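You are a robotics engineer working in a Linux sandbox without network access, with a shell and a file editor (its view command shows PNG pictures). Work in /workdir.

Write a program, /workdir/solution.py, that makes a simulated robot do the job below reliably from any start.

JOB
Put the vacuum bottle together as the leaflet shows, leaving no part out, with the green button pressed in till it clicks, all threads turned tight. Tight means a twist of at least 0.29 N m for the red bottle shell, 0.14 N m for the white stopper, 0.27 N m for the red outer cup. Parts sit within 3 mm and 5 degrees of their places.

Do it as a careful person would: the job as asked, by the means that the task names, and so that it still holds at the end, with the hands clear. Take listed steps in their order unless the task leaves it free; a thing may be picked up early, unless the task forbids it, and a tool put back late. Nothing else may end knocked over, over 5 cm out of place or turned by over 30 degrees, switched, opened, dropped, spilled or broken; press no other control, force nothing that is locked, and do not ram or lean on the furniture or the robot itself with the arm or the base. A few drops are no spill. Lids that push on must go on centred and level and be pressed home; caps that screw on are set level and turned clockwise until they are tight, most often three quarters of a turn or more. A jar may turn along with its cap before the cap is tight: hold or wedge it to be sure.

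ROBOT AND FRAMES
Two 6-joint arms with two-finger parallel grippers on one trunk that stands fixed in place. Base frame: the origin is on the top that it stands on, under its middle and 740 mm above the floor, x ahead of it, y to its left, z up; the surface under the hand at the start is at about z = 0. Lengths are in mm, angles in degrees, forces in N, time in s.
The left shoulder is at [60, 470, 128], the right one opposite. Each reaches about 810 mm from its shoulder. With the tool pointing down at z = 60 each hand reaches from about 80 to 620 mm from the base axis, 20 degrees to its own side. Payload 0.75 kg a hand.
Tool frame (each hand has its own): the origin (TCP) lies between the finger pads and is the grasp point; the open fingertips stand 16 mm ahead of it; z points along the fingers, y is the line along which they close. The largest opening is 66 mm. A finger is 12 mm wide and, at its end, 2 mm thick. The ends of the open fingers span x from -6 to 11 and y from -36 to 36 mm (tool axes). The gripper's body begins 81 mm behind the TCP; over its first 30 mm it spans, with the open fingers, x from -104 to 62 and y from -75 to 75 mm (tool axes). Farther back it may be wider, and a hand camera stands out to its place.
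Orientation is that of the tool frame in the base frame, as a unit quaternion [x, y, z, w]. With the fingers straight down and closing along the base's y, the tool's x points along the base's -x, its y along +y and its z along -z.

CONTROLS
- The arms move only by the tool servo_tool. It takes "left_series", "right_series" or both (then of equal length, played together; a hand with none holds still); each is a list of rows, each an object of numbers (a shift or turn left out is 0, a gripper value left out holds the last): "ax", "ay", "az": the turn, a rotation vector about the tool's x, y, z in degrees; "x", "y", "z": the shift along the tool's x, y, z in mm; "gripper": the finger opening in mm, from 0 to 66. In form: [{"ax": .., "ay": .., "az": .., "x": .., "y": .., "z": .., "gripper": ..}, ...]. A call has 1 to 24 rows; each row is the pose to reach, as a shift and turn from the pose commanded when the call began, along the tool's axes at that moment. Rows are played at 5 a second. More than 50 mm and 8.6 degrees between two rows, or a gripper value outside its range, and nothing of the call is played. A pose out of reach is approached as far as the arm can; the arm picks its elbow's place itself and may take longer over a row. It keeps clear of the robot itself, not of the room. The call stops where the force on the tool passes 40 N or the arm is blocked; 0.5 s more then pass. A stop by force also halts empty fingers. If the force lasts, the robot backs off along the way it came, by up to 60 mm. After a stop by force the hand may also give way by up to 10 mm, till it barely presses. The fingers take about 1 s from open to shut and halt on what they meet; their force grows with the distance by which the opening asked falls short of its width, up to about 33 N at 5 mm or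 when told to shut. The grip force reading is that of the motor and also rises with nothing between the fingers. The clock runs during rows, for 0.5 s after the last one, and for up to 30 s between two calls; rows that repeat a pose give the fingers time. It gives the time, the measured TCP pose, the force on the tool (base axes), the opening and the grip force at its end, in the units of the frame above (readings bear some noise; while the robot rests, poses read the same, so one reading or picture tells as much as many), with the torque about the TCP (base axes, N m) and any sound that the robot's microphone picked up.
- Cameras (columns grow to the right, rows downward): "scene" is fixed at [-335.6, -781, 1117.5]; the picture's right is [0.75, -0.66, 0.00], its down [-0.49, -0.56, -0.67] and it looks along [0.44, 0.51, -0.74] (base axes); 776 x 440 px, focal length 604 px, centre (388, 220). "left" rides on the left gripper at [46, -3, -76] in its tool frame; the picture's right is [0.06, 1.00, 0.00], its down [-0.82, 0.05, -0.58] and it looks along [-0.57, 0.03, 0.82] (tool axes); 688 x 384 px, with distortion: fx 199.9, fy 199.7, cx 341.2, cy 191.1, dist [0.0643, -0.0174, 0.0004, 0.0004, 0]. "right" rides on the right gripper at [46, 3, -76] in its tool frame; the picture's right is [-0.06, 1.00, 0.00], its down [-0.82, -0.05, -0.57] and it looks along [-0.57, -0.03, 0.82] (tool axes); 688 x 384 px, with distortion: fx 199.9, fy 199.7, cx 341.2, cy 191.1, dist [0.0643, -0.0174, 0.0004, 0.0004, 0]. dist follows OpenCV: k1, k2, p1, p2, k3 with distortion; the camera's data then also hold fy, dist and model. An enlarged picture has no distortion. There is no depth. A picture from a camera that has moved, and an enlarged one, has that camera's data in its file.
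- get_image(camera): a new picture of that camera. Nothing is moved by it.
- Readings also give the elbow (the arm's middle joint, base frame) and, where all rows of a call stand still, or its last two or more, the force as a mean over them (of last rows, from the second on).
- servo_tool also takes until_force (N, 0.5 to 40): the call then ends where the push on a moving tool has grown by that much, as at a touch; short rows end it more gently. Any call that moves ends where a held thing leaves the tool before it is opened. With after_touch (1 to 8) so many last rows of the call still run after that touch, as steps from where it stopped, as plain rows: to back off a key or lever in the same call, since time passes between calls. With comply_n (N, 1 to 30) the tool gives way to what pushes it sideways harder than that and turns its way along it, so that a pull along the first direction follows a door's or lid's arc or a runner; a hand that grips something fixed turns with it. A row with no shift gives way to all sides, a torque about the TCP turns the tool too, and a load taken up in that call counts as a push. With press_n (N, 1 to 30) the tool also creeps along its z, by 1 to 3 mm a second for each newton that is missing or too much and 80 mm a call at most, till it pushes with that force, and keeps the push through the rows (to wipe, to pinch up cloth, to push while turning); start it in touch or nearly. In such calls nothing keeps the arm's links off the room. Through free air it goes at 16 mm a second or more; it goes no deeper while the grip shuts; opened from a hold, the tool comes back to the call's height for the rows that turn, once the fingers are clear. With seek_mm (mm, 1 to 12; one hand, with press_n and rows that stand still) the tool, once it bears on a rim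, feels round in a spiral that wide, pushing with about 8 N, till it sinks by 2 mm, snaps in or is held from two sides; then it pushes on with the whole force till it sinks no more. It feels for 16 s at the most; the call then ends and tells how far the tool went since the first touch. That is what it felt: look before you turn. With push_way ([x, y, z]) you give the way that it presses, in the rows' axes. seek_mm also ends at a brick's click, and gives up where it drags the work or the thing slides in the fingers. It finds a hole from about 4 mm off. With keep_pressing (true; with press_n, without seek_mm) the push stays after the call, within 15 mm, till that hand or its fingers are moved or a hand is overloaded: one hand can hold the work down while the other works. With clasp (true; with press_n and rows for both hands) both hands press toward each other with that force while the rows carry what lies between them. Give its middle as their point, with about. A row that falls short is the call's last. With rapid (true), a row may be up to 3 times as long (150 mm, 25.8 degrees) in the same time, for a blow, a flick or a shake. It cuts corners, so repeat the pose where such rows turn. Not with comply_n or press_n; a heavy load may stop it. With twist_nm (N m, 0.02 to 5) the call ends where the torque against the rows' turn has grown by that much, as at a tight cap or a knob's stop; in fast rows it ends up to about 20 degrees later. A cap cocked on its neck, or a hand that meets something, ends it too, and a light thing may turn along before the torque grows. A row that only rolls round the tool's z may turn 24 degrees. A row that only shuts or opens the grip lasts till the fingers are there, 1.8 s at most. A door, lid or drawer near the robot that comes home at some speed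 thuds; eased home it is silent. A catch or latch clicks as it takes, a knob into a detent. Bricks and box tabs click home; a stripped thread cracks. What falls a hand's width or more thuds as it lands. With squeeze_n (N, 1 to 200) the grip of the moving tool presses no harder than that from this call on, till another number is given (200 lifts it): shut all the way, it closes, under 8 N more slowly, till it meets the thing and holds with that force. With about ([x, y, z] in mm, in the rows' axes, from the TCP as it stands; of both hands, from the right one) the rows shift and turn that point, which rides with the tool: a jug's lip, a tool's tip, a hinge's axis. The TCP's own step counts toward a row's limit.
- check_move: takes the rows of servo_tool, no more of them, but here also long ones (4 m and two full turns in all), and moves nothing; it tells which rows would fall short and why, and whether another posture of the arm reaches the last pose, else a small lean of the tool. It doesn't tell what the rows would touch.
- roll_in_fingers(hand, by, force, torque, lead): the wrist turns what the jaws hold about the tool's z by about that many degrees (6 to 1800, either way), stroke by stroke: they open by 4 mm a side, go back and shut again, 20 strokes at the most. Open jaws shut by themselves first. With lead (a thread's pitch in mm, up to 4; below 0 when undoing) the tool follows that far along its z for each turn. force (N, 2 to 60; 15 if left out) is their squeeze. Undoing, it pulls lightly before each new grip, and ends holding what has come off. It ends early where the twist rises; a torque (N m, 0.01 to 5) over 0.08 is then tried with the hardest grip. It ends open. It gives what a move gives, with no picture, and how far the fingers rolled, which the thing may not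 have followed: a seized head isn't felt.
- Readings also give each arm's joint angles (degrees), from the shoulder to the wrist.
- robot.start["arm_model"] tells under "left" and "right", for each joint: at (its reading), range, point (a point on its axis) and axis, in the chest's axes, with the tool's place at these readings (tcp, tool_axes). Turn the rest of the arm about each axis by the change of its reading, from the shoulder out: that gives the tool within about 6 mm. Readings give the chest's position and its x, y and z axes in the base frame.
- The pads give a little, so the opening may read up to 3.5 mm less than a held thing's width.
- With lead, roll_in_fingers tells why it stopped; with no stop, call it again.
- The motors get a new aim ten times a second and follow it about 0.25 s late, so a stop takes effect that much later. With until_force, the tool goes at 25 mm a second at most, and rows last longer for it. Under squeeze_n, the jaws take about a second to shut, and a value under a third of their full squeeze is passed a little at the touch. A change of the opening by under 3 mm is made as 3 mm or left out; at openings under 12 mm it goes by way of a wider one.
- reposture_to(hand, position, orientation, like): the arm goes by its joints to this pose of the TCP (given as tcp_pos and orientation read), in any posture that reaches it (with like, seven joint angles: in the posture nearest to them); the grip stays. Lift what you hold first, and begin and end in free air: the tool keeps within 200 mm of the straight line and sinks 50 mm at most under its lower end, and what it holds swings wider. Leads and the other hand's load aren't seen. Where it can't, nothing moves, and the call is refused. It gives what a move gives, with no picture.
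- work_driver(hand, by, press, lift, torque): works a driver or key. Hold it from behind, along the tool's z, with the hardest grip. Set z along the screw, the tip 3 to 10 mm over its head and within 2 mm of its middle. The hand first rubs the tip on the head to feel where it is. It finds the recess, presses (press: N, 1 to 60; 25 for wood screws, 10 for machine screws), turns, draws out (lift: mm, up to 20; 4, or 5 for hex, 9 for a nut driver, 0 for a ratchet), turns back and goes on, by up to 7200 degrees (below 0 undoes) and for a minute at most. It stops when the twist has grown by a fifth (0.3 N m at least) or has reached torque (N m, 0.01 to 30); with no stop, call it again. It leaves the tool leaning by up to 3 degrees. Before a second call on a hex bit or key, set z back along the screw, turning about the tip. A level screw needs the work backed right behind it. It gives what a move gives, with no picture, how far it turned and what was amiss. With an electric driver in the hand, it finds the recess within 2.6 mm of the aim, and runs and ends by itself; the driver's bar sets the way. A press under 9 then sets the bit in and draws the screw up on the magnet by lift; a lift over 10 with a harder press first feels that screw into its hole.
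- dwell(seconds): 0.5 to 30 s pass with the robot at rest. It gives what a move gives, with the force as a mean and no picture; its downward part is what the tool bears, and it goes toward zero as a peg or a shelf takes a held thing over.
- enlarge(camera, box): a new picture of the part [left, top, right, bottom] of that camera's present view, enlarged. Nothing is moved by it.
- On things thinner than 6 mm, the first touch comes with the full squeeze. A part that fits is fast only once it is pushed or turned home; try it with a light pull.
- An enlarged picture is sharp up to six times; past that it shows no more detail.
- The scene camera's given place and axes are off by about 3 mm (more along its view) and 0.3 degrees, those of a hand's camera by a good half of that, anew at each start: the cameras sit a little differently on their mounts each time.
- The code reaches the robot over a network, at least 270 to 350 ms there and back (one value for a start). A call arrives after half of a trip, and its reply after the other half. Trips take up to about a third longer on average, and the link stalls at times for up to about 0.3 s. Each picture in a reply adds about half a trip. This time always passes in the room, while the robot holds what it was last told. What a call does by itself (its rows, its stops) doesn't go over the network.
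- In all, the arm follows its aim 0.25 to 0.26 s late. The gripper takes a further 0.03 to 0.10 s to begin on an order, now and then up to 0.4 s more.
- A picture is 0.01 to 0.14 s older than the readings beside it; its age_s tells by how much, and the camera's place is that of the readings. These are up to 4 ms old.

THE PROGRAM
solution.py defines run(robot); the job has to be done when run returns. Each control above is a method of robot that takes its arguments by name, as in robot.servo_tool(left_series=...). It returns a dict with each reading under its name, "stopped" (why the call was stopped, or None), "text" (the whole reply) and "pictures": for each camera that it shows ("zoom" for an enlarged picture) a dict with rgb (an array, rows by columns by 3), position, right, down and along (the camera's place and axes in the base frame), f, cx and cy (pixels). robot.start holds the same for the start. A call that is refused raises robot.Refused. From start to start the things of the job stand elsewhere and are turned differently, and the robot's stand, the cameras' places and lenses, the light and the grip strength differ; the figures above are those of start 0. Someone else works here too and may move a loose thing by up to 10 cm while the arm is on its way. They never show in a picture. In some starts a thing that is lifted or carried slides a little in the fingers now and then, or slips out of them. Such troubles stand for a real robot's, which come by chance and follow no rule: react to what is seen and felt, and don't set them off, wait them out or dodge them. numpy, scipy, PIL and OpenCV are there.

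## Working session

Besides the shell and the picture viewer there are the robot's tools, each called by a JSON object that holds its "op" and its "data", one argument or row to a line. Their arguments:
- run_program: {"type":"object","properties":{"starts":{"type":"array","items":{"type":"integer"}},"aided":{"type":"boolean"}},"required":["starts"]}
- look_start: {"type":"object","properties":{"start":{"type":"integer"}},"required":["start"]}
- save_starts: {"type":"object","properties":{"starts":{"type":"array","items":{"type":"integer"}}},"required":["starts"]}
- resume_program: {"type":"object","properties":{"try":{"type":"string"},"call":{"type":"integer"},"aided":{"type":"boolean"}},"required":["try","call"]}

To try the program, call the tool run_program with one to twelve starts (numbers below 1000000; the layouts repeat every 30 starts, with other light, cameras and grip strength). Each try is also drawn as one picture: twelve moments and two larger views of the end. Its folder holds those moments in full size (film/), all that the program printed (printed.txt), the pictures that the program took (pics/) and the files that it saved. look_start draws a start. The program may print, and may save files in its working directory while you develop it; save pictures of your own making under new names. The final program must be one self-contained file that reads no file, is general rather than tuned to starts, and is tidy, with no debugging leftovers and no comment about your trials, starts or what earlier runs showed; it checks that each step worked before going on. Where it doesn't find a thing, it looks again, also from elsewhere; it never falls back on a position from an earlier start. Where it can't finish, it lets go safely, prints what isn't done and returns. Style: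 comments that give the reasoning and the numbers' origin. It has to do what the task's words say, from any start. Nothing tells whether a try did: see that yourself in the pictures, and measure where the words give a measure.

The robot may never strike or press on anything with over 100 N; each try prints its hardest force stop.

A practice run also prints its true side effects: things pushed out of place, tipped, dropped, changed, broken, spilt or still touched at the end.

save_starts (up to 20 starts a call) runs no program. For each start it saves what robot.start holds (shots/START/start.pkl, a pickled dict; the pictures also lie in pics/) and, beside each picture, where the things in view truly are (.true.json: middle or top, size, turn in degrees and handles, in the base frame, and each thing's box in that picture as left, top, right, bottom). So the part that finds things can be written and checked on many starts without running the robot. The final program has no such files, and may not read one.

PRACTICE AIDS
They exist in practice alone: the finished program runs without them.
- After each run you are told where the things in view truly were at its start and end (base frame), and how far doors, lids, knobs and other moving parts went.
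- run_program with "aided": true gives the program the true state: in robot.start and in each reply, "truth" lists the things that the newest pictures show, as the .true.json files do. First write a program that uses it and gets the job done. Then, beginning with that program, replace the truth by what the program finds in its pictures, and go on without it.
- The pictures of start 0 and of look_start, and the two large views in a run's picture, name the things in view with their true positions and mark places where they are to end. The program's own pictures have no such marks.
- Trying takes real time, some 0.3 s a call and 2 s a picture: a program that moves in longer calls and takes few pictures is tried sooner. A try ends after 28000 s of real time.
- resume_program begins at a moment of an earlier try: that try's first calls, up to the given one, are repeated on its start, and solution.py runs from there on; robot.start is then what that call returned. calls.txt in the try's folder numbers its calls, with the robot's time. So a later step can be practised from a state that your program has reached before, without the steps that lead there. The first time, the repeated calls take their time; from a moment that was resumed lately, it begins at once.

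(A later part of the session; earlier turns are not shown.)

View /tmp/a.png

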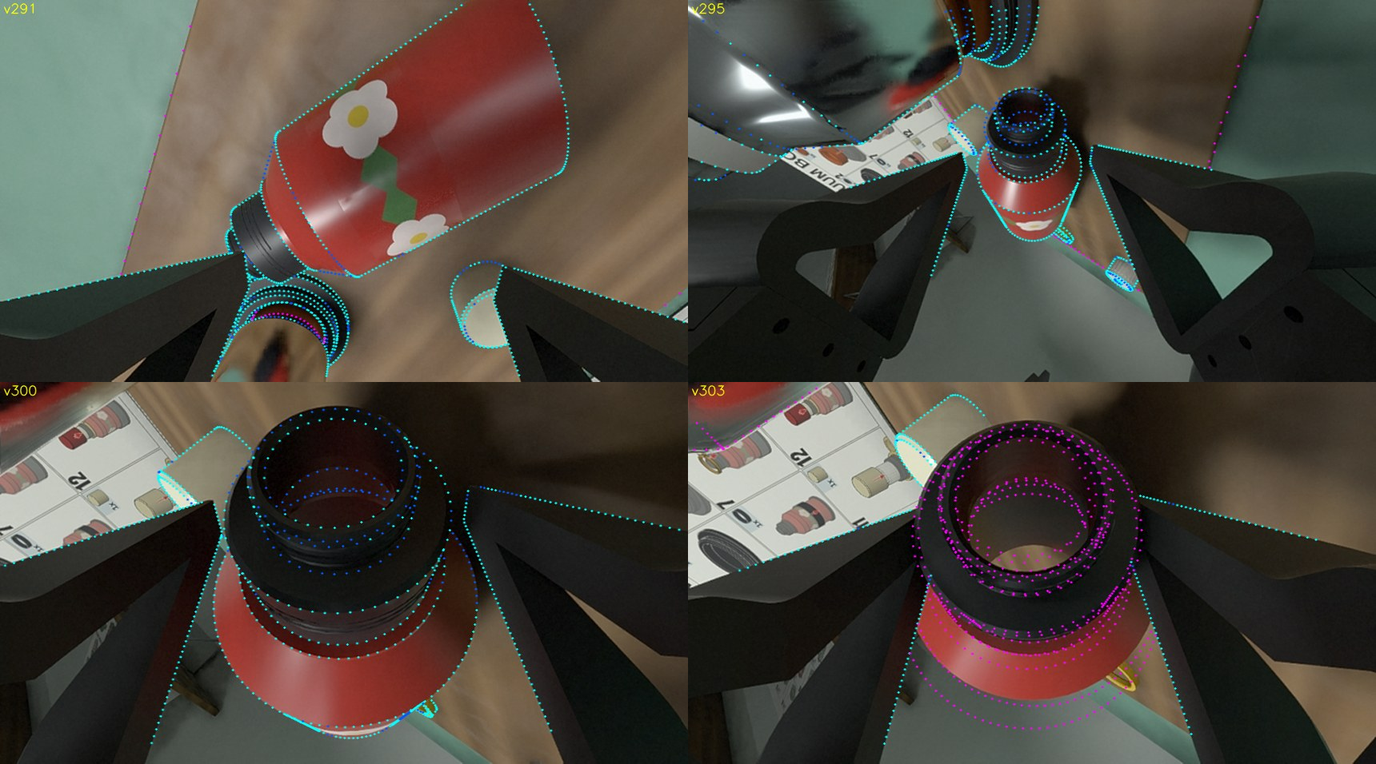

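```bash
cd /workdir; wc -l src/*.py; ls runs | tail -5
```

```text
   101 src/10_frames.py
   212 src/20_shapes.py
   114 src/30_arm.py
   217 src/40_view.py
   246 src/50_belief.py
   170 src/60_motion.py
   242 src/65_plan.py
   174 src/68_search.py
   220 src/70_eyes.py
   730 src/80_job.py
  2426 total
043_start1058
043_start1076
043_start1077
043_start1079
043_start78
```

```bash
cd /workdir; sed -n 1,420p src/80_job.py
```

```text
# ---------------------------------------------------------------------------------------------
# Handling single parts.

class Hands:
    # Postures from which a hand's camera overlooks the table: (side, yaw, shoulder, elbow, pitch).
    LOOKOUTS = [('right', 30, -20, 90, 95), ('right', 0, -10, 80, 105), ('right', 60, -10, 80, 100),
                ('right', 25, -45, 115, 110), ('right', 75, -45, 115, 110), ('right', -15, -45, 115, 110),
                ('left', -40, -20, 90, 95), ('left', -10, -10, 80, 105), ('left', -65, -10, 80, 100),
                ('left', -35, -45, 115, 110), ('left', -80, -45, 115, 110)]

    def __init__(self, robot):
        self.belief = Belief(robot.start)
        self.arms = Arms(robot, self.belief)
        self.eyes = Eyes(self.arms, self.belief)
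        self.planner = Planner(self.belief)
        self.parking = {}
        self.grips = dict(GRIPS)  # the grip in use for each part
        self.gripped = {}  # what each hand has closed on, and at which opening

    def go(self, side, joints, opening=None):
        held = self.belief.held(side)
        opening = None if held else opening
        for room in (25, 12):
            stations = self.planner.route(side, joints, opening or self.belief.opening[side], held, room)
            if stations:
                return self.arms.travel(side, stations, 0.8 if held else 1, opening=opening)
        raise Setback('there is no free way')

    def park(self, *sides):
        for side in sides:
            if abs(self.belief.true_joints(side) - self.parking[side]).max() > 8 * DEG:
                self.go(side, self.parking[side], FULL_OPENING)

    def withdraw(self, side):
        """Draws open fingers away from what lies between them: backward, or sideways at the arm's full stretch."""
        hand, pieces = self.belief.locate(side), self.planner.obstacles(side) + self.planner.floor()
        options = []
        for way in ((0, 0, -BACK_OFF), (0, 0, -BACK_OFF / 2), (55, 0, -15), (-55, 0, -15), (55, 0, 0), (-55, 0, 0)):
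            joints = joints_for(side, hand @ shift(way))
            if leeway(joints) > -2 * DEG:
                options.append((self.planner.gap(side, joints, self.belief.opening[side], pieces), way))
        for gap, way in options:
            if gap > min(8, max(options)[0] - 1):
                return self.arms.line(side, hand @ shift(way))

    def go_and_see(self, spot, good_leans, fair_leans):
        """Has a hand point at a spot from 120 mm and look. Returns its side, if either can."""
        options = []
        for side, lean in itertools.product(SIDES, good_leans + fair_leans):
            base = turn(EY * (180 + lean) * DEG) @ shift(-120 * EZ)
            cost, hand = self.planner.best_station(side, 'foot', base, FULL_OPENING, shift(spot), 0)
            options.append((cost + 2 * (lean in fair_leans), side, hand))
        cost, side, hand = min(options, key=lambda option: option[0])
        log('GO AND SEE', cost, side)
        if hand is None:
            return None
        self.park(other(side))
        self.go(side, joints_for(side, shift(spot) @ hand), FULL_OPENING)
        self.eyes.look(side)
        return side

    def reach(self, name, side, grasp):
        """Brings the open fingers round a part, with a look from afar and two from close by."""
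        belief, arms, eyes = self.belief, self.arms, self.eyes
        planned = belief.locate(name)

        def goal(back):
            if not belief.knows(name):
                raise Setback('it is no longer where it was')
            pose = belief.locate(name)
            if (length(twist_between(planned, pose, PARTS[name].centre)[:3]) > 15
                    or angle_between(planned[:3, 2], pose[:3, 2]) > 15 * DEG):
                raise Setback('it lies otherwise than was thought')
            if name != 'ring':  # a round part's turn about its own axis means nothing
                pose = shift(pose[:3, 3] - planned[:3, 3]) @ swing(planned[:3, 2], pose[:3, 2], planned[:3, 3]) @ planned
            return pose @ grasp @ shift(-EZ * back)

        def confirm():
            if name not in eyes.look(side, np.r_[eyes.skin(name), carry(belief.locate(side), FINGERTIP[None])], 2):
                if not belief.knows(name) or belief.tint(eyes.view, name)[1] < 0.2:
                    belief.forget(name)

        self.park(other(side))
        self.go(side, joints_for(side, goal(BACK_OFF)), self.grips[name].opening)
        eyes.look(side)
        if eyes.missing():
            eyes.scan(side)
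        goal(0)
        eyes.examine(side, name)
        near = min(BACK_OFF, max(0, 16 - carry(inverse(grasp), PARTS[name].skin)[:, 2].min()) + 6)
        arms.line(side, goal(near))
        confirm()
        arms.settle(side, goal(near), tolerance=1, slack=3)
        arms.line(side, goal(0), 8)
        confirm()
        arms.settle(side, goal(0), tolerance=1, slack=1.2)
        if length(twist_between(belief.locate(side), goal(0), FINGERTIP)[:3]) > 4:
            belief.forget(name)
            raise Setback('the fingers did not get round it')

    def seize(self, name, side):
        grip = self.grips[name]
        width = self.arms.grip(side, grip.shut)
        self.gripped[side] = name, width
        log('GRIP', name, width, self.arms.reply[side + '_finger_force'])
        if not grip.least < width < grip.width + 3:
            self.belief.forget(name)
            raise Setback('the fingers did not close on it')

    def loosen_grip(self, side):
        self.arms.follow(side, [self.belief.true_joints(side)], learn=False)  # takes the strain off the arm
        self.arms.grip(side, self.grips[self.gripped.pop(side)[0]].width + 10)

    def check_hold(self, name, side, points=None, magnify=2):
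        """Looks how a part sits in the fingers; it may have slid, or slipped out."""
        belief = self.belief
        belief.loosen(name, spread(0.7, 1))
        seen = name in self.eyes.look(side, points, magnify)
        log('HOLD', name, seen, belief.opening[side], belief.tint(self.eyes.view, name))
        closed = belief.opening[side] < self.gripped[side][1] - 1.8
        if not seen and (closed or belief.tint(self.eyes.view, name)[1] < 0.1):
            belief.forget(name)
            raise Setback('it slipped out of the fingers')

    def pick(self, name, side, grasp, rise):
        belief = self.belief
        self.reach(name, side, grasp)
        self.seize(name, side)
        belief.attach(name, side)
        belief.loosen(name, spread(1.5, 2))
        self.arms.line(side, shift(EZ * rise) @ belief.locate(side), 8)
        self.check_hold(name, side, self.eyes.skin(name))

    def aligned(self, name, side, target):
        """The hand's pose, near its present one, that puts the held part on the target's axis."""
        hand, part = self.belief.locate(side), self.belief.locate(name)
        if name == 'ring':
            return target @ inverse(part) @ hand
        return shift(target[:3, 3] - part[:3, 3]) @ swing(part[:3, 2], target[:3, 2], part[:3, 3]) @ hand

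    def hover(self, name, side, target):
        """Lines the held part up with a target, which is a function because each look may correct it."""
        belief = self.belief
        for round_number in range(4):
            goal, point = self.aligned(name, side, target()), belief.relative(name, side)[:3, 3]
            miss = twist_between(belief.locate(side), goal, point)
            log('MISS', miss[:3], miss[3:] / DEG, 'sd', np.sqrt(np.diag(belief.doubt(name, 'foot')))[:3])
            self.arms.settle(side, goal, point, slack=2.5)
            if round_number and length(miss[:2]) < 1:
                break
            self.check_hold(name, side, self.eyes.skin(name, *belief.stack()[-2:]), 3)

    def sink(self, name, side, target, height, force=0, stride=8):
        """Lowers the held part along the vertical of a target, in strides so that no great force
        builds up, until it is at a height over it or bears on something. Returns its height."""
        def level():
            return self.belief.locate(name)[2, 3] - target[2, 3]

        push = 0
        while True:
            before = level()
            goal = max(height, before - stride)
            path = self.arms.straight(side, self.aligned(name, side, shift(EZ * goal) @ target), 4)
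            if self.arms.follow(side, path + path[-1:] * 2, np.r_[np.zeros(len(path)), push / 2, push], learn=False):
                raise Setback('the hand was stopped')
            log('SINK', name, 'to', float(goal), 'F', push, 'got', self.belief.locate(name)[:3, 3] - target[:3, 3])
            if level() < height + 1.2:
                return level()
            if before - level() < max(0.4 * (before - goal), 0.7):
                if push >= force:
                    return level()
                push = min(force, push + 4)

    def let_go(self, name, side, parent):
        belief = self.belief
        self.loosen_grip(side)
        belief.attach(name, parent)
        belief.loosen(name, spread(1.5, 2))
        if parent:
            belief.loosen(parent, spread((2, 2, 0), 0))
        self.withdraw(side)

    def set_down(self, name, side, place, grasp):
        self.park(other(side))
        self.go(side, joints_for(side, shift(EZ * 40) @ place @ grasp))
        self.check_hold(name, side)
        self.arms.line(side, self.aligned(name, side, shift(EZ * 12) @ place), 8)
        self.check_hold(name, side)
        self.arms.settle(side, self.aligned(name, side, shift(EZ * 8) @ place), slack=2.5)
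        self.sink(name, side, place, -3, 2, 5)
        self.let_go(name, side, None)
        self.eyes.look(side)

    def bear_down(self, side, pose, most, home):
        """Pushes the hand straight down from a pose, harder whenever it sticks, until it bears with the most
        force or something clicks. Returns how far it sank; home is how far it is meant to."""
        arms, force, sunk = self.arms, 4, pose[2, 3] - self.belief.locate(side)[2, 3]
        while True:
            goal = shift(-EZ * (sunk + np.clip(home - sunk, 0, 3))) @ pose
            stopped = arms.follow(side, [joints_for(side, goal)] * 2, force, learn=False)
            before, sunk = sunk, pose[2, 3] - self.belief.locate(side)[2, 3]
            log('PUSH', force, 'sunk', sunk, 'off', (self.belief.locate(side) - pose)[:2, 3], 'F', arms.reply[side + '_force'], arms.sounds[-1])
            if stopped or 'snap' in arms.sounds[-1] or sunk > home + 6 or force >= most and sunk - before < 0.7:
                return sunk
            if sunk - before < 1.5:
                force = min(most, force + 5)


# ---------------------------------------------------------------------------------------------
# The job.

class Fit:
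    """How a part goes on, in heights over its seat: where it has to thread into a narrow place, where the
    fingers let go of it, and whether it then bears on the stack or is still free."""

    def __init__(self, gates, release=0, bears=True):
        self.gates, self.release, self.bears = gates, release, bears


# The threads are 6 mm long. The gasket sticks on the neck's tip. The bumper has to be let go where the
# finger inside it comes near the shell's shoulder, and slides on from there.
FITS = {
    'cushion': Fit([12]), 'liner': Fit([14]), 'gasket': Fit([21.6], 17.6), 'shell': Fit([155, 12], 6),
    'bumper': Fit([172], 110, False), 'ring': Fit([37, 25], 2, False), 'strainer': Fit([34]), 'stopper': Fit([18], 6),
    'button': Fit([5], 2, False), 'inner cup': Fit([39, 30]), 'outer cup': Fit([61, 17], 6),
}
# The twist that the job asks for in N m, and the push in N that keeps the foot from turning along.
THREADS = {'shell': (0.29, 10), 'stopper': (0.14, 6), 'outer cup': (0.27, 6)}
# How the other parts are pressed: the opening, the offset from the axis and the most force in N. Gasket and button
# are push fits; the fingers slide down on either side of the liner's neck. The rest is only pressed if it sticks.
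PRESSES = {'cushion': (50, 0, 12), 'liner': (27, 0, 8), 'gasket': (35.5, 0, 24), 'bumper': (0, 46.5, 20),
           'ring': (54, 0, 10), 'strainer': (22, 0, 10), 'button': (6, 0, 26), 'inner cup': (24, 0, 10)}


class Job(Hands):
    TRIES = 10  # for each part

    def __init__(self, robot):
        super().__init__(robot)
        self.done = ['foot']
        self.handled = {}  # what has been in the fingers, and so may have landed on the stack: since which call
        self.efforts = dict.fromkeys(PARTS, 0)  # how often each part was made fast

    def due(self):
        return next((name for name in PARTS if name not in self.done), None)

    def seat(self, name):
        """Where a part belongs; the ring's eye points to the right, as in the leaflet's top view."""
        base = {'liner': 'cushion', 'gasket': 'liner'}.get(name, 'foot')
        if not self.belief.knows(base):
            raise Setback('the bottle is no longer where it was')
        return shift(carry(self.belief.locate(base), EZ * (PARTS[name].seat - PARTS[base].seat))) @ turn(-EZ * 92 * DEG)

    def misfit(self, name):
        """How far a part is off its seat: sideways, upward and by tilt."""
        pose, seat = self.belief.locate(name), self.seat(name)
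        offset = carry(pose, PARTS[name].centre) - carry(seat, PARTS[name].centre)
        return length(offset[:2]), offset[2], angle_between(pose[:3, 2], EZ)

    def entry(self, name):
        """How far above its seat a part is well clear of the stack."""
        return max(PARTS[n].seat + PARTS[n].height for n in self.done) - PARTS[name].seat + 20

    def on_seat(self, name):
        """Whether a part lies where the fingers are meant to leave it, or lower."""
        if self.belief.bodies[name].parent != 'foot':
            return False
        sideways, height, tilt = self.misfit(name)
        log('ON SEAT?', name, sideways, height, tilt / DEG)
        return sideways < 5 and height < FITS[name].release + 4.5 and tilt < (15 if name == 'gasket' else 7) * DEG

    # ----- finding

    def begin(self):
        if not self.eyes.find_board():
            for side in SIDES:
                self.arms.travel(side, [np.r_[0, FOLDED[0][:2], 0, FOLDED[0][2], 0] * DEG])
            if not self.eyes.find_board():
                raise Setback('the board was not found')
        self.parking = {side: self.planner.aside(side) for side in SIDES}
        log('PARKING', [q / DEG for q in self.parking.values()])

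    def find_all(self, name):
        """Brings the belief up to date before a part is fetched; what the scene camera misses, the hands look for."""
        belief, eyes = self.belief, self.eyes

        def scan_stack(camera):  # if it was last seen over the bottle
            if (name in eyes.missing() and name in self.handled and belief.knows('foot')
                    and length(belief.centre(name)[:2] - belief.centre('foot')[:2]) < 70):
                eyes.seek_on_stack(camera, name, self.entry(name) - 20)
                if belief.knows(name):
                    self.view_from_aside(name)

        if belief.holder(name):  # the bottle was moved, and mostly it still shows from where the hand is
            eyes.scan(belief.holder(name))
            eyes.survey()
            if not eyes.missing():
                return
        self.park(*SIDES)
        eyes.survey()
        scan_stack('scene')
        for side, yaw, shoulder, elbow, pitch in self.LOOKOUTS:
            if not eyes.missing():
                break
            log('LOOKOUT', side, yaw, eyes.missing())
            with contextlib.suppress(Setback):  # another lookout may do
                self.park(other(side))
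                self.go(side, np.array([yaw, shoulder, elbow, 0, pitch, 0]) * DEG, FULL_OPENING)
                eyes.scan(side)
                scan_stack(side)
        if name in eyes.missing() and name in self.handled and belief.knows('foot'):
            self.view_from_aside(name)
        if not (belief.knows(name) and belief.knows('foot')):
            raise Setback('it was not found')

    def look_closely(self, name):
        """Has a hand look down on a part, from where its ends are best told apart."""
        belief, eyes = self.belief, self.eyes
        side = self.go_and_see(belief.centre(name) + 20 * EZ, (-15, 0), (-30, 15, 30))
        if side and belief.knows(name):
            eyes.leads[name] = 0
            eyes.examine(side, name)
        if side and eyes.missing():
            eyes.scan(side)
        if not (belief.knows(name) and belief.knows('foot')):
            raise Setback('it is no longer where it was')

    # ----- bringing a part to its seat

    def seat_stations(self, name):
        release = FITS[name].release
        return self.planner.stations(name, GRIPS[name], shift(EZ * release) @ self.seat(name),
                                     self.entry(name) - release, letting_go=True)

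    def best_stopover(self, name, arrival):
        """The place on the board from which a part is best taken on; arrival(place) is (cost, ...) of getting there."""
        planner, seat, best = self.planner, self.seat_stations(name), (np.inf, None, None)
        for rank, places in enumerate(planner.resting_places(name)):
            for place in places:
                way = arrival(place)
                if way[0] < best[0]:
                    take = planner.stations(name, GRIPS[name], place, 40)
                    onward = planner.cheapest(GRIPS[name], take, seat, angle_between(place[:3, 2], EZ))[0]
                    cost = way[0] + min(onward, 25 + 10 * rank)  # a further stopover may still help
                    if cost < best[0]:
                        best = (cost, place, way)
            if best[0] < 20:
                break
        return best

    def plan(self, name):
        """How to pick a part up, if a hand can: (side, grasp, rise, whether that grasp will do at its seat)."""
        belief, planner = self.belief, self.planner
        belief.keep_above_floor(name)
        if name in REVERSIBLE and belief.locate(name)[2, 2] < 0:
            belief.bodies[name].pose = belief.bodies[name].pose @ turn(EX * np.pi, PARTS[name].centre)
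        sideways, height, tilt = self.misfit(name)
        grip = self.grips[name] = ACROSS_GASKET if name == 'gasket' and tilt > 18 * DEG else GRIPS[name]
        rise = max(40, self.entry(name) - height) if sideways < 20 else 40
        take = planner.stations(name, grip, belief.locate(name), rise)
        cost, side, grasp = np.inf, None, None
        if grip is GRIPS[name] and name == self.due():
            cost, side, grasp = planner.cheapest(grip, take, self.seat_stations(name), tilt)
        log('PLAN', name, cost, side)
        if cost > 16:
            total, _, way = self.best_stopover(name, lambda place: planner.cheapest(
                grip, take, planner.stations(name, grip, place, 40, letting_go=True), tilt))
            log('STOPOVER', total, way and way[:2])
            if cost >= total + 4:
                return way and (*way[1:], rise, False)
        return side, grasp, rise, True

    def in_the_way(self, name):
        """The loose part nearby, if any, that keeps the hands from a part."""
        belief = self.belief
        gaps = {n: clearance(self.eyes.skin(name), [(PARTS[n], belief.locate(n))])
                for n in PARTS if belief.knows(n) and n not in (name, *belief.stack())}
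        neighbours = sorted((n for n in gaps if gaps[n] < Turned.MARGIN), key=gaps.get)
        try:
            for neighbour in neighbours:
                belief.bodies[neighbour].known = False
                if self.plan(name):
                    return neighbour
        finally:
            for neighbour in neighbours:
                belief.bodies[neighbour].known = True
        return None

    def fetch(self, name):
        """Picks a part up for its seat; where no grasp will do, it or what is in the way is set down elsewhere."""
        plan = self.belief.locate(name)[2, 2] > 0.85 and self.plan(name)
        if not plan:  # an odd pose may be an error of a look from afar
            self.look_closely(name)
            plan = self.plan(name)
        if not plan:
            name = self.in_the_way(name)
            log('IN THE WAY', name)
            plan = name and self.plan(name)
        if not plan:
            raise Setback('no hand can get at it')
        side, grasp, rise, direct = plan
        self.handled[name] = len(self.arms.sounds)
        self.pick(name, side, grasp, rise)
        if not direct:
            self.stop_over(name)

    def stop_over(self, name):
        """Sets the held part down where another grasp, or the other hand, can take it."""
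        side = self.belief.holder(name)
        base = inverse(self.belief.relative(name, side))
        cost, place, way = self.best_stopover(
            name, lambda place: self.planner.best_station(side, name, base, self.grips[name].width + 6, place, 40))
        log('SET DOWN', cost, place is not None and place[:3, 2:].T)
        if way is None:
            raise Setback('there is no place to set it down')
        self.set_down(name, side, place, way[1])

    def put_on(self, name):
        """Takes the held part to its seat and lets it go there."""
        belief, fit, side = self.belief, FITS[name], self.belief.holder(name)
```

```bash
cd /workdir; sed -n 420,730p src/80_job.py
```

```text
        belief, fit, side = self.belief, FITS[name], self.belief.holder(name)
        base = inverse(belief.relative(name, side))
        for release in fit.release + np.array([0, 1.5, 3]):  # a deep grip has to let go a little earlier
            cost, grasp = self.planner.best_station(side, name, base, GRIPS[name].width + 6,
                                                    shift(EZ * release) @ self.seat(name), self.entry(name) - release)
            if grasp is not None and self.grips[name] is GRIPS[name]:
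                break
        else:
            return self.stop_over(name)
        log('HOVER', name, cost, release)
        self.park(other(side))
        self.go(side, joints_for(side, shift(EZ * self.entry(name)) @ self.seat(name) @ grasp))
        belief.loosen(name, spread(1, 1.5))
        belief.loosen('foot', spread((2, 2, 0), 0))
        self.check_hold(name, side)
        for gate in fit.gates:
            self.thread_in(name, side, gate, max(gate - 8, release))
        self.sink(name, side, self.seat(name), release - 3 * fit.bears, 8 * fit.bears)
        belief.loosen('foot', spread((1, 1, 0), 0))
        self.check_hold(name, side, self.eyes.skin(name), 3)
        log('DOWN?', name, np.array(self.misfit(name)) / [1, 1, DEG])
        if (np.array(self.misfit(name)) > (4, release + 4.5, 10 * DEG)).any():
            raise Setback('it does not go down to its seat')
        self.let_go(name, side, 'foot')
        if name == 'bumper':  # it slides on out of this hand's sight
            belief.forget(name)
        self.inspect(name, side, fit.release)

    def thread_in(self, name, side, gate, below):
        """Lowers the held part past a narrow place; where it catches, it is lifted and tried again a little aside.
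        The tightest places leave 1 mm of play, so two rings of six tries cover an error of 4 mm."""
        if self.misfit(name)[1] > gate + 50:
            self.sink(name, side, self.seat(name), gate + 15, stride=20)
        for offset in np.r_[np.zeros((2, 3)), 1.7 * round_about(6), 3 * round_about(6, 30 * DEG)]:
            def target(height=gate + 5):
                return shift(offset + EZ * height) @ self.seat(name)

            log('PECK', name, gate, offset)
            self.eyes.look('scene', self.eyes.skin(name, *self.done))
            self.hover(name, side, target)
            if self.sink(name, side, target(0), below, 4) < below + 3.5:
                return
            self.arms.line(side, shift(EZ * 8) @ self.belief.locate(side), 4)
            self.belief.loosen(name, spread(1.5, 2))
            self.belief.loosen('foot', spread((1.5, 1.5, 0), 0))
        raise Setback('it catches on the rim')

    def inspect(self, name, side, height=0):
        """Looks whether a part is on the stack at some height over its seat, first with the hand that left it."""
        belief, seen = self.belief, []
        for camera in (side, 'scene'):
            if belief.knows(name):
                seen += self.eyes.look(camera, self.eyes.skin(name, *self.done), 6 if camera == 'scene' else 2)
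            self.park(side)
        if name not in seen:
            belief.forget(name)
        if not belief.knows(name) or (np.array(self.misfit(name)) > (2.5, height + 2.5, 4 * DEG)).any():
            self.view_from_aside(name)
        if not belief.knows(name):
            raise Setback('it is not seen on the bottle')

    def view_from_aside(self, name):
        """Heights show badly from above, so in doubt a hand looks at the stack from 200 mm, some 30 degrees up."""
        belief = self.belief
        side = self.go_and_see(carry(self.seat(name), EZ * (PARTS[name].height + 20)), (-45, 75), (-30, 60))
        if side and belief.knows(name):
            belief.loosen(name, spread(1.5, 2))
            if name not in self.eyes.look(side, self.eyes.skin(name, *self.done), 3):
                belief.forget(name)
        if side and not belief.knows(name) and belief.knows('foot'):
            self.eyes.seek_on_stack(side, name, self.entry(name) - 20)

    # ----- making it fast

    def press(self, name):
        """Pushes a part down with the fingertips."""
        belief, arms, height = self.belief, self.arms, self.misfit(name)[1]
        (opening, offset, most), part = PRESSES[name], PARTS[name]

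        def base(lean):
            return pressing_pose((offset * np.sign(lean), 0, part.height), lean * DEG)

        best = (np.inf,)
        for lean, side in itertools.product(leans(range(0, 76, 15)), SIDES):
            cost = (lean / 20) ** 2
            if cost < best[0]:
                more, grasp = self.planner.best_station(side, name, base(lean), opening, self.seat(name), height + 30)
                if cost + more < best[0]:
                    best = (cost + more, side, grasp, lean)
        log('PRESS', name, best[0], best[1:2], best[3:])
        if len(best) == 1:
            raise Setback('no hand can press it')
        side, grasp, lean = best[1:]

        def above(gap):  # its highest spot
            if not belief.knows(name):
                raise Setback('it is no longer where it was')
            gap += part.radius * np.sin(self.misfit(name)[2])
            return shift(belief.centre(name) - carry(self.seat(name), part.centre) + EZ * gap) @ self.seat(name) @ grasp

        self.park(other(side))
        self.go(side, joints_for(side, above(30)), opening)
        self.eyes.look(side)
        arms.line(side, above(6), 6)
        if name == 'gasket':  # it tips under leaning fingertips, and is best levelled by a finger on its high side
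            grasp = grasp @ inverse(base(lean)) @ base(0)
            arms.line(side, above(6), 6)
            self.eyes.look(side, self.eyes.skin(name), 3)
            closing, slope = above(6)[:2, 1], belief.locate(name)[:2, 2]
            if length(slope) > 4 * DEG:
                turns = np.arctan2(*slope[::-1]) - np.arctan2(*closing[::-1]) + np.pi * np.arange(-2, 3)
                grasp = turn(EZ * min(turns, key=lambda angle: abs(belief.true_joints(side)[5] - angle))) @ grasp
                arms.line(side, above(6), 6)
        self.eyes.look(side, self.eyes.skin(name), 3)
        arms.settle(side, above(4), slack=2.5)
        start = above(0)
        height = (start - self.seat(name) @ grasp)[2, 3]
        arms.line(side, start, 3, learn=False)
        sunk = self.bear_down(side, start, most, height)
        arms.follow(side, [belief.true_joints(side)], learn=False)
        arms.grip(side, opening + 12)  # fingers that slid off a ring would lift it, and all that it sticks to
        arms.line(side, shift(EZ * 15) @ start, 6)
        belief.put(name, shift(EZ * (part.seat + max(0, height - sunk))), spread((1, 1, 3), 3), 'foot')
        self.withdraw(side)
        self.inspect(name, side)

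    def screw(self, name):
        """Turns a part that sits on its thread clockwise, stroke by stroke, until it is tight."""
        belief, arms, grip = self.belief, self.arms, GRIPS[name]
        side = min(SIDES, key=lambda side: length(belief.centre('foot') - SHOULDER[side]))
        belief.assume(name, 'foot', self.upright(name, self.misfit(name)[1]), spread((0.7, 0.7, 50), (0.7, 0.7, 50)))
        # Near its full stretch the arm can stand over the bottle, but has to come in leaning.
        stations = self.planner.stations(name, grip, belief.locate(name), 0)
        lean = min(leans((0, 15, 30)), key=lambda lean: stations(side, lean, False)[0] + (lean / 20) ** 2)
        cost, grasp = stations(side, lean, False)
        log('SCREW', name, side, lean, cost)
        if grasp is None:
            raise Setback('no hand can get at it')
        self.reach(name, side, grasp)
        grasp = grasp @ inverse(grip.pose(lean * DEG)) @ grip.pose(0)
        arms.line(side, belief.locate(name) @ grasp, 5)
        twists = [0]
        for _ in range(5):  # the threads take two turns, which is a little over two strokes
            self.wind_back(name, side)
            self.seize(name, side)
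            tight = self.stroke(name, side, twists)
            self.loosen_grip(side)
            if tight:
                break
        self.withdraw(side)
        self.inspect(name, side)
        if not tight:
            raise Setback('it did not get tight')

    def upright(self, name, height):
        """A part's pose on the foot's axis at a height over its seat, turned about that axis as it is."""
        pose = self.belief.relative(name, 'foot')
        return shift(EZ * (PARTS[name].seat + height)) @ swing(pose[:3, 2], EZ) @ shift(-pose[:3, 3]) @ pose

    def wind_back(self, name, side):
        """Turns the open fingers round a part to the start of the wrist's range, and centres them by a look."""
        belief, base = self.belief, GRIPS[name].pose(0)

        def hand(spin):
            pose = shift(belief.locate(name)[:3, 3]) @ base
            return turn(EZ * (joints_for(side, pose)[5] - spin), belief.locate(name)[:3, 3]) @ pose

        spins = np.linspace(belief.true_joints(side)[5], -160 * DEG, 41)[1:]
        if self.arms.follow(side, [joints_for(side, hand(spin)) for spin in spins]):
            raise Setback('the hand was stopped')
        belief.loosen('foot', spread((1.5, 1.5, 0), 0))
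        self.eyes.look(side, self.eyes.skin(name), 2)
        if not belief.knows(name):
            raise Setback('it is no longer where it was')
        self.arms.settle(side, hand(spins[-1]), PAD, slack=1.5)

    def stroke(self, name, side, twists):
        """One clockwise stroke, with the twists read on the way added to a list. Returns whether it got tight.

        The wrist's own friction adds up to 0.05 N m to the reading and a free thread reads up to 0.10.
        Half as much again as is asked will do; so will a few steps safely over it, where the grip slips first.
        """
        belief, (asked, push) = self.belief, THREADS[name]
        start, axis, turned = belief.locate(side), belief.locate(name)[:3, 3], 0
        tight = False
        while turned < 320 and not tight:
            step = min(6 if twists[-1] > 0.15 else 20, 320 - turned)
            lowered = shift(EZ * (belief.locate(side)[2, 3] - start[2, 3] - 0.2))
            path = [joints_for(side, lowered @ turn(-EZ * (turned + step * share) * DEG, axis) @ start)
                    for share in (0.25, 0.5, 0.75, 1)]
            if self.arms.follow(side, path, push, learn=False):
                raise Setback('the hand was stopped')
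            turned += step
            twists.append(self.arms.twist(side))
            log('TURN', turned, 'M', twists[-1], 'dz', belief.locate(side)[2, 3] - start[2, 3], 'w', belief.opening[side], self.arms.sounds[-1].replace('None', ''))
            tight = twists[-1] > 1.5 * asked + 0.05 or sum(twist > asked + 0.08 for twist in twists) > 5
        height = 0 if tight else max(0, self.misfit(name)[1] - 3 * turned / 360)
        belief.put(name, self.upright(name, height), spread((0.4, 0.4, 2.5), 0.4), 'foot')
        return tight

    def clicked(self):
        return any('snap' in sound for sound in self.arms.sounds[self.handled['button']:])

    def make_fast(self, name):
        """Screws or presses a part home, and checks by eye that it is."""
        def home(limit):  # once it is down and level, the stack leaves it no room sideways
            _, height, tilt = self.misfit(name)
            return height < limit and tilt < 5 * DEG

        self.efforts[name] += 1
        if name in THREADS:
            self.screw(name)
        elif not home(2.5) or name == 'button' and not self.clicked():
            self.press(name)
        if name == 'button' and not self.clicked():
            raise Setback('it did not click')
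        log('SEATED?', name, np.array(self.misfit(name)) / [1, 1, DEG])
        # Heights are seen to within 2 mm only, which is allowed for once a part has twice refused to go lower.
        if not home(3 if self.efforts[name] < 3 else 5) or self.misfit(name)[1] < -6:
            self.belief.forget(name)
            raise Setback('it is not home')
        play = {'cushion': 0.6, 'liner': 0.8, 'gasket': 1, 'bumper': 0.8, 'ring': 1.2, 'strainer': 1, 'inner cup': 1.2}
        self.belief.assume(name, 'foot', self.upright(name, 0),
                           spread((play.get(name, 0.3),) * 2 + (0.5,), (0.5, 0.5, 50)))

    # ----- the whole

    def advance(self, name):
        """Takes a part from wherever it is to its place."""
        belief = self.belief
        if not belief.knows('foot'):
            self.find_all(name)
        for held in filter(belief.holder, PARTS):
            if held != name:
                self.stop_over(held)
        if not belief.holder(name) and not self.on_seat(name):
            self.find_all(name)
            if not self.on_seat(name):
                self.fetch(name)
        if belief.holder(name):
            self.put_on(name)
        if self.on_seat(name):
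            self.make_fast(name)
            self.done.append(name)

    def recover(self):
        """Gets the hands out of whatever went wrong; a part that is still held is lifted clear of the stack."""
        belief, arms = self.belief, self.arms
        for side in SIDES:
            name = belief.held(side)
            try:
                if side in arms.adrift:
                    arms.anchor(side)
                if name:
                    self.check_hold(name, side)
                    sideways, height, _ = self.misfit(name)
                    if sideways < 20 and height < self.entry(name):
                        arms.line(side, shift(EZ * (self.entry(name) - height)) @ belief.locate(side), 8)
                    continue
            except Setback:
                if belief.held(side):
                    continue
            try:
                if side in self.gripped:
                    self.loosen_grip(side)
                if abs(belief.true_joints(side) - self.parking[side]).max() > 8 * DEG:
                    self.withdraw(side)
                    self.park(side)
            except Setback:
                pass  # the next try plans a new way from here

    def assemble(self):
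        tries = dict.fromkeys(PARTS, 0)
        while name := self.due():
            tries[name] += 1
            if tries[name] > self.TRIES:
                break
            log('STEP', name, tries[name], checkpoint(self, name.split()[0] + str(tries[name])))
            try:
                self.advance(name)
            except Setback as setback:
                log('SETBACK', name, setback)
                print(f'{name}: {setback}')
                self.recover()
            # A part that was knocked off again has to be put back, and so has all that came after it.
            self.done = list(itertools.takewhile(self.belief.stack().__contains__, self.done))

    def leave(self):
        """Sets down what may still be held, if need be right under the hand, and takes the hands away."""
        belief = self.belief
        for name in filter(belief.holder, PARTS):
            try:
                self.stop_over(name)
            except Setback:
                side = belief.holder(name)
                if side:
                    self.sink(name, side, belief.locate(name), -400, 3)
                    self.let_go(name, side, None)
        self.park(*SIDES)


def run(robot):
    job = Job(robot)
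    try:
        job.begin()
        job.assemble()
        job.leave()
    except Setback as setback:
        print(setback)
    left = list(PARTS)[len(job.done):]
    print('Not done: ' + ', '.join(left) if left else 'The bottle is put together.')
```

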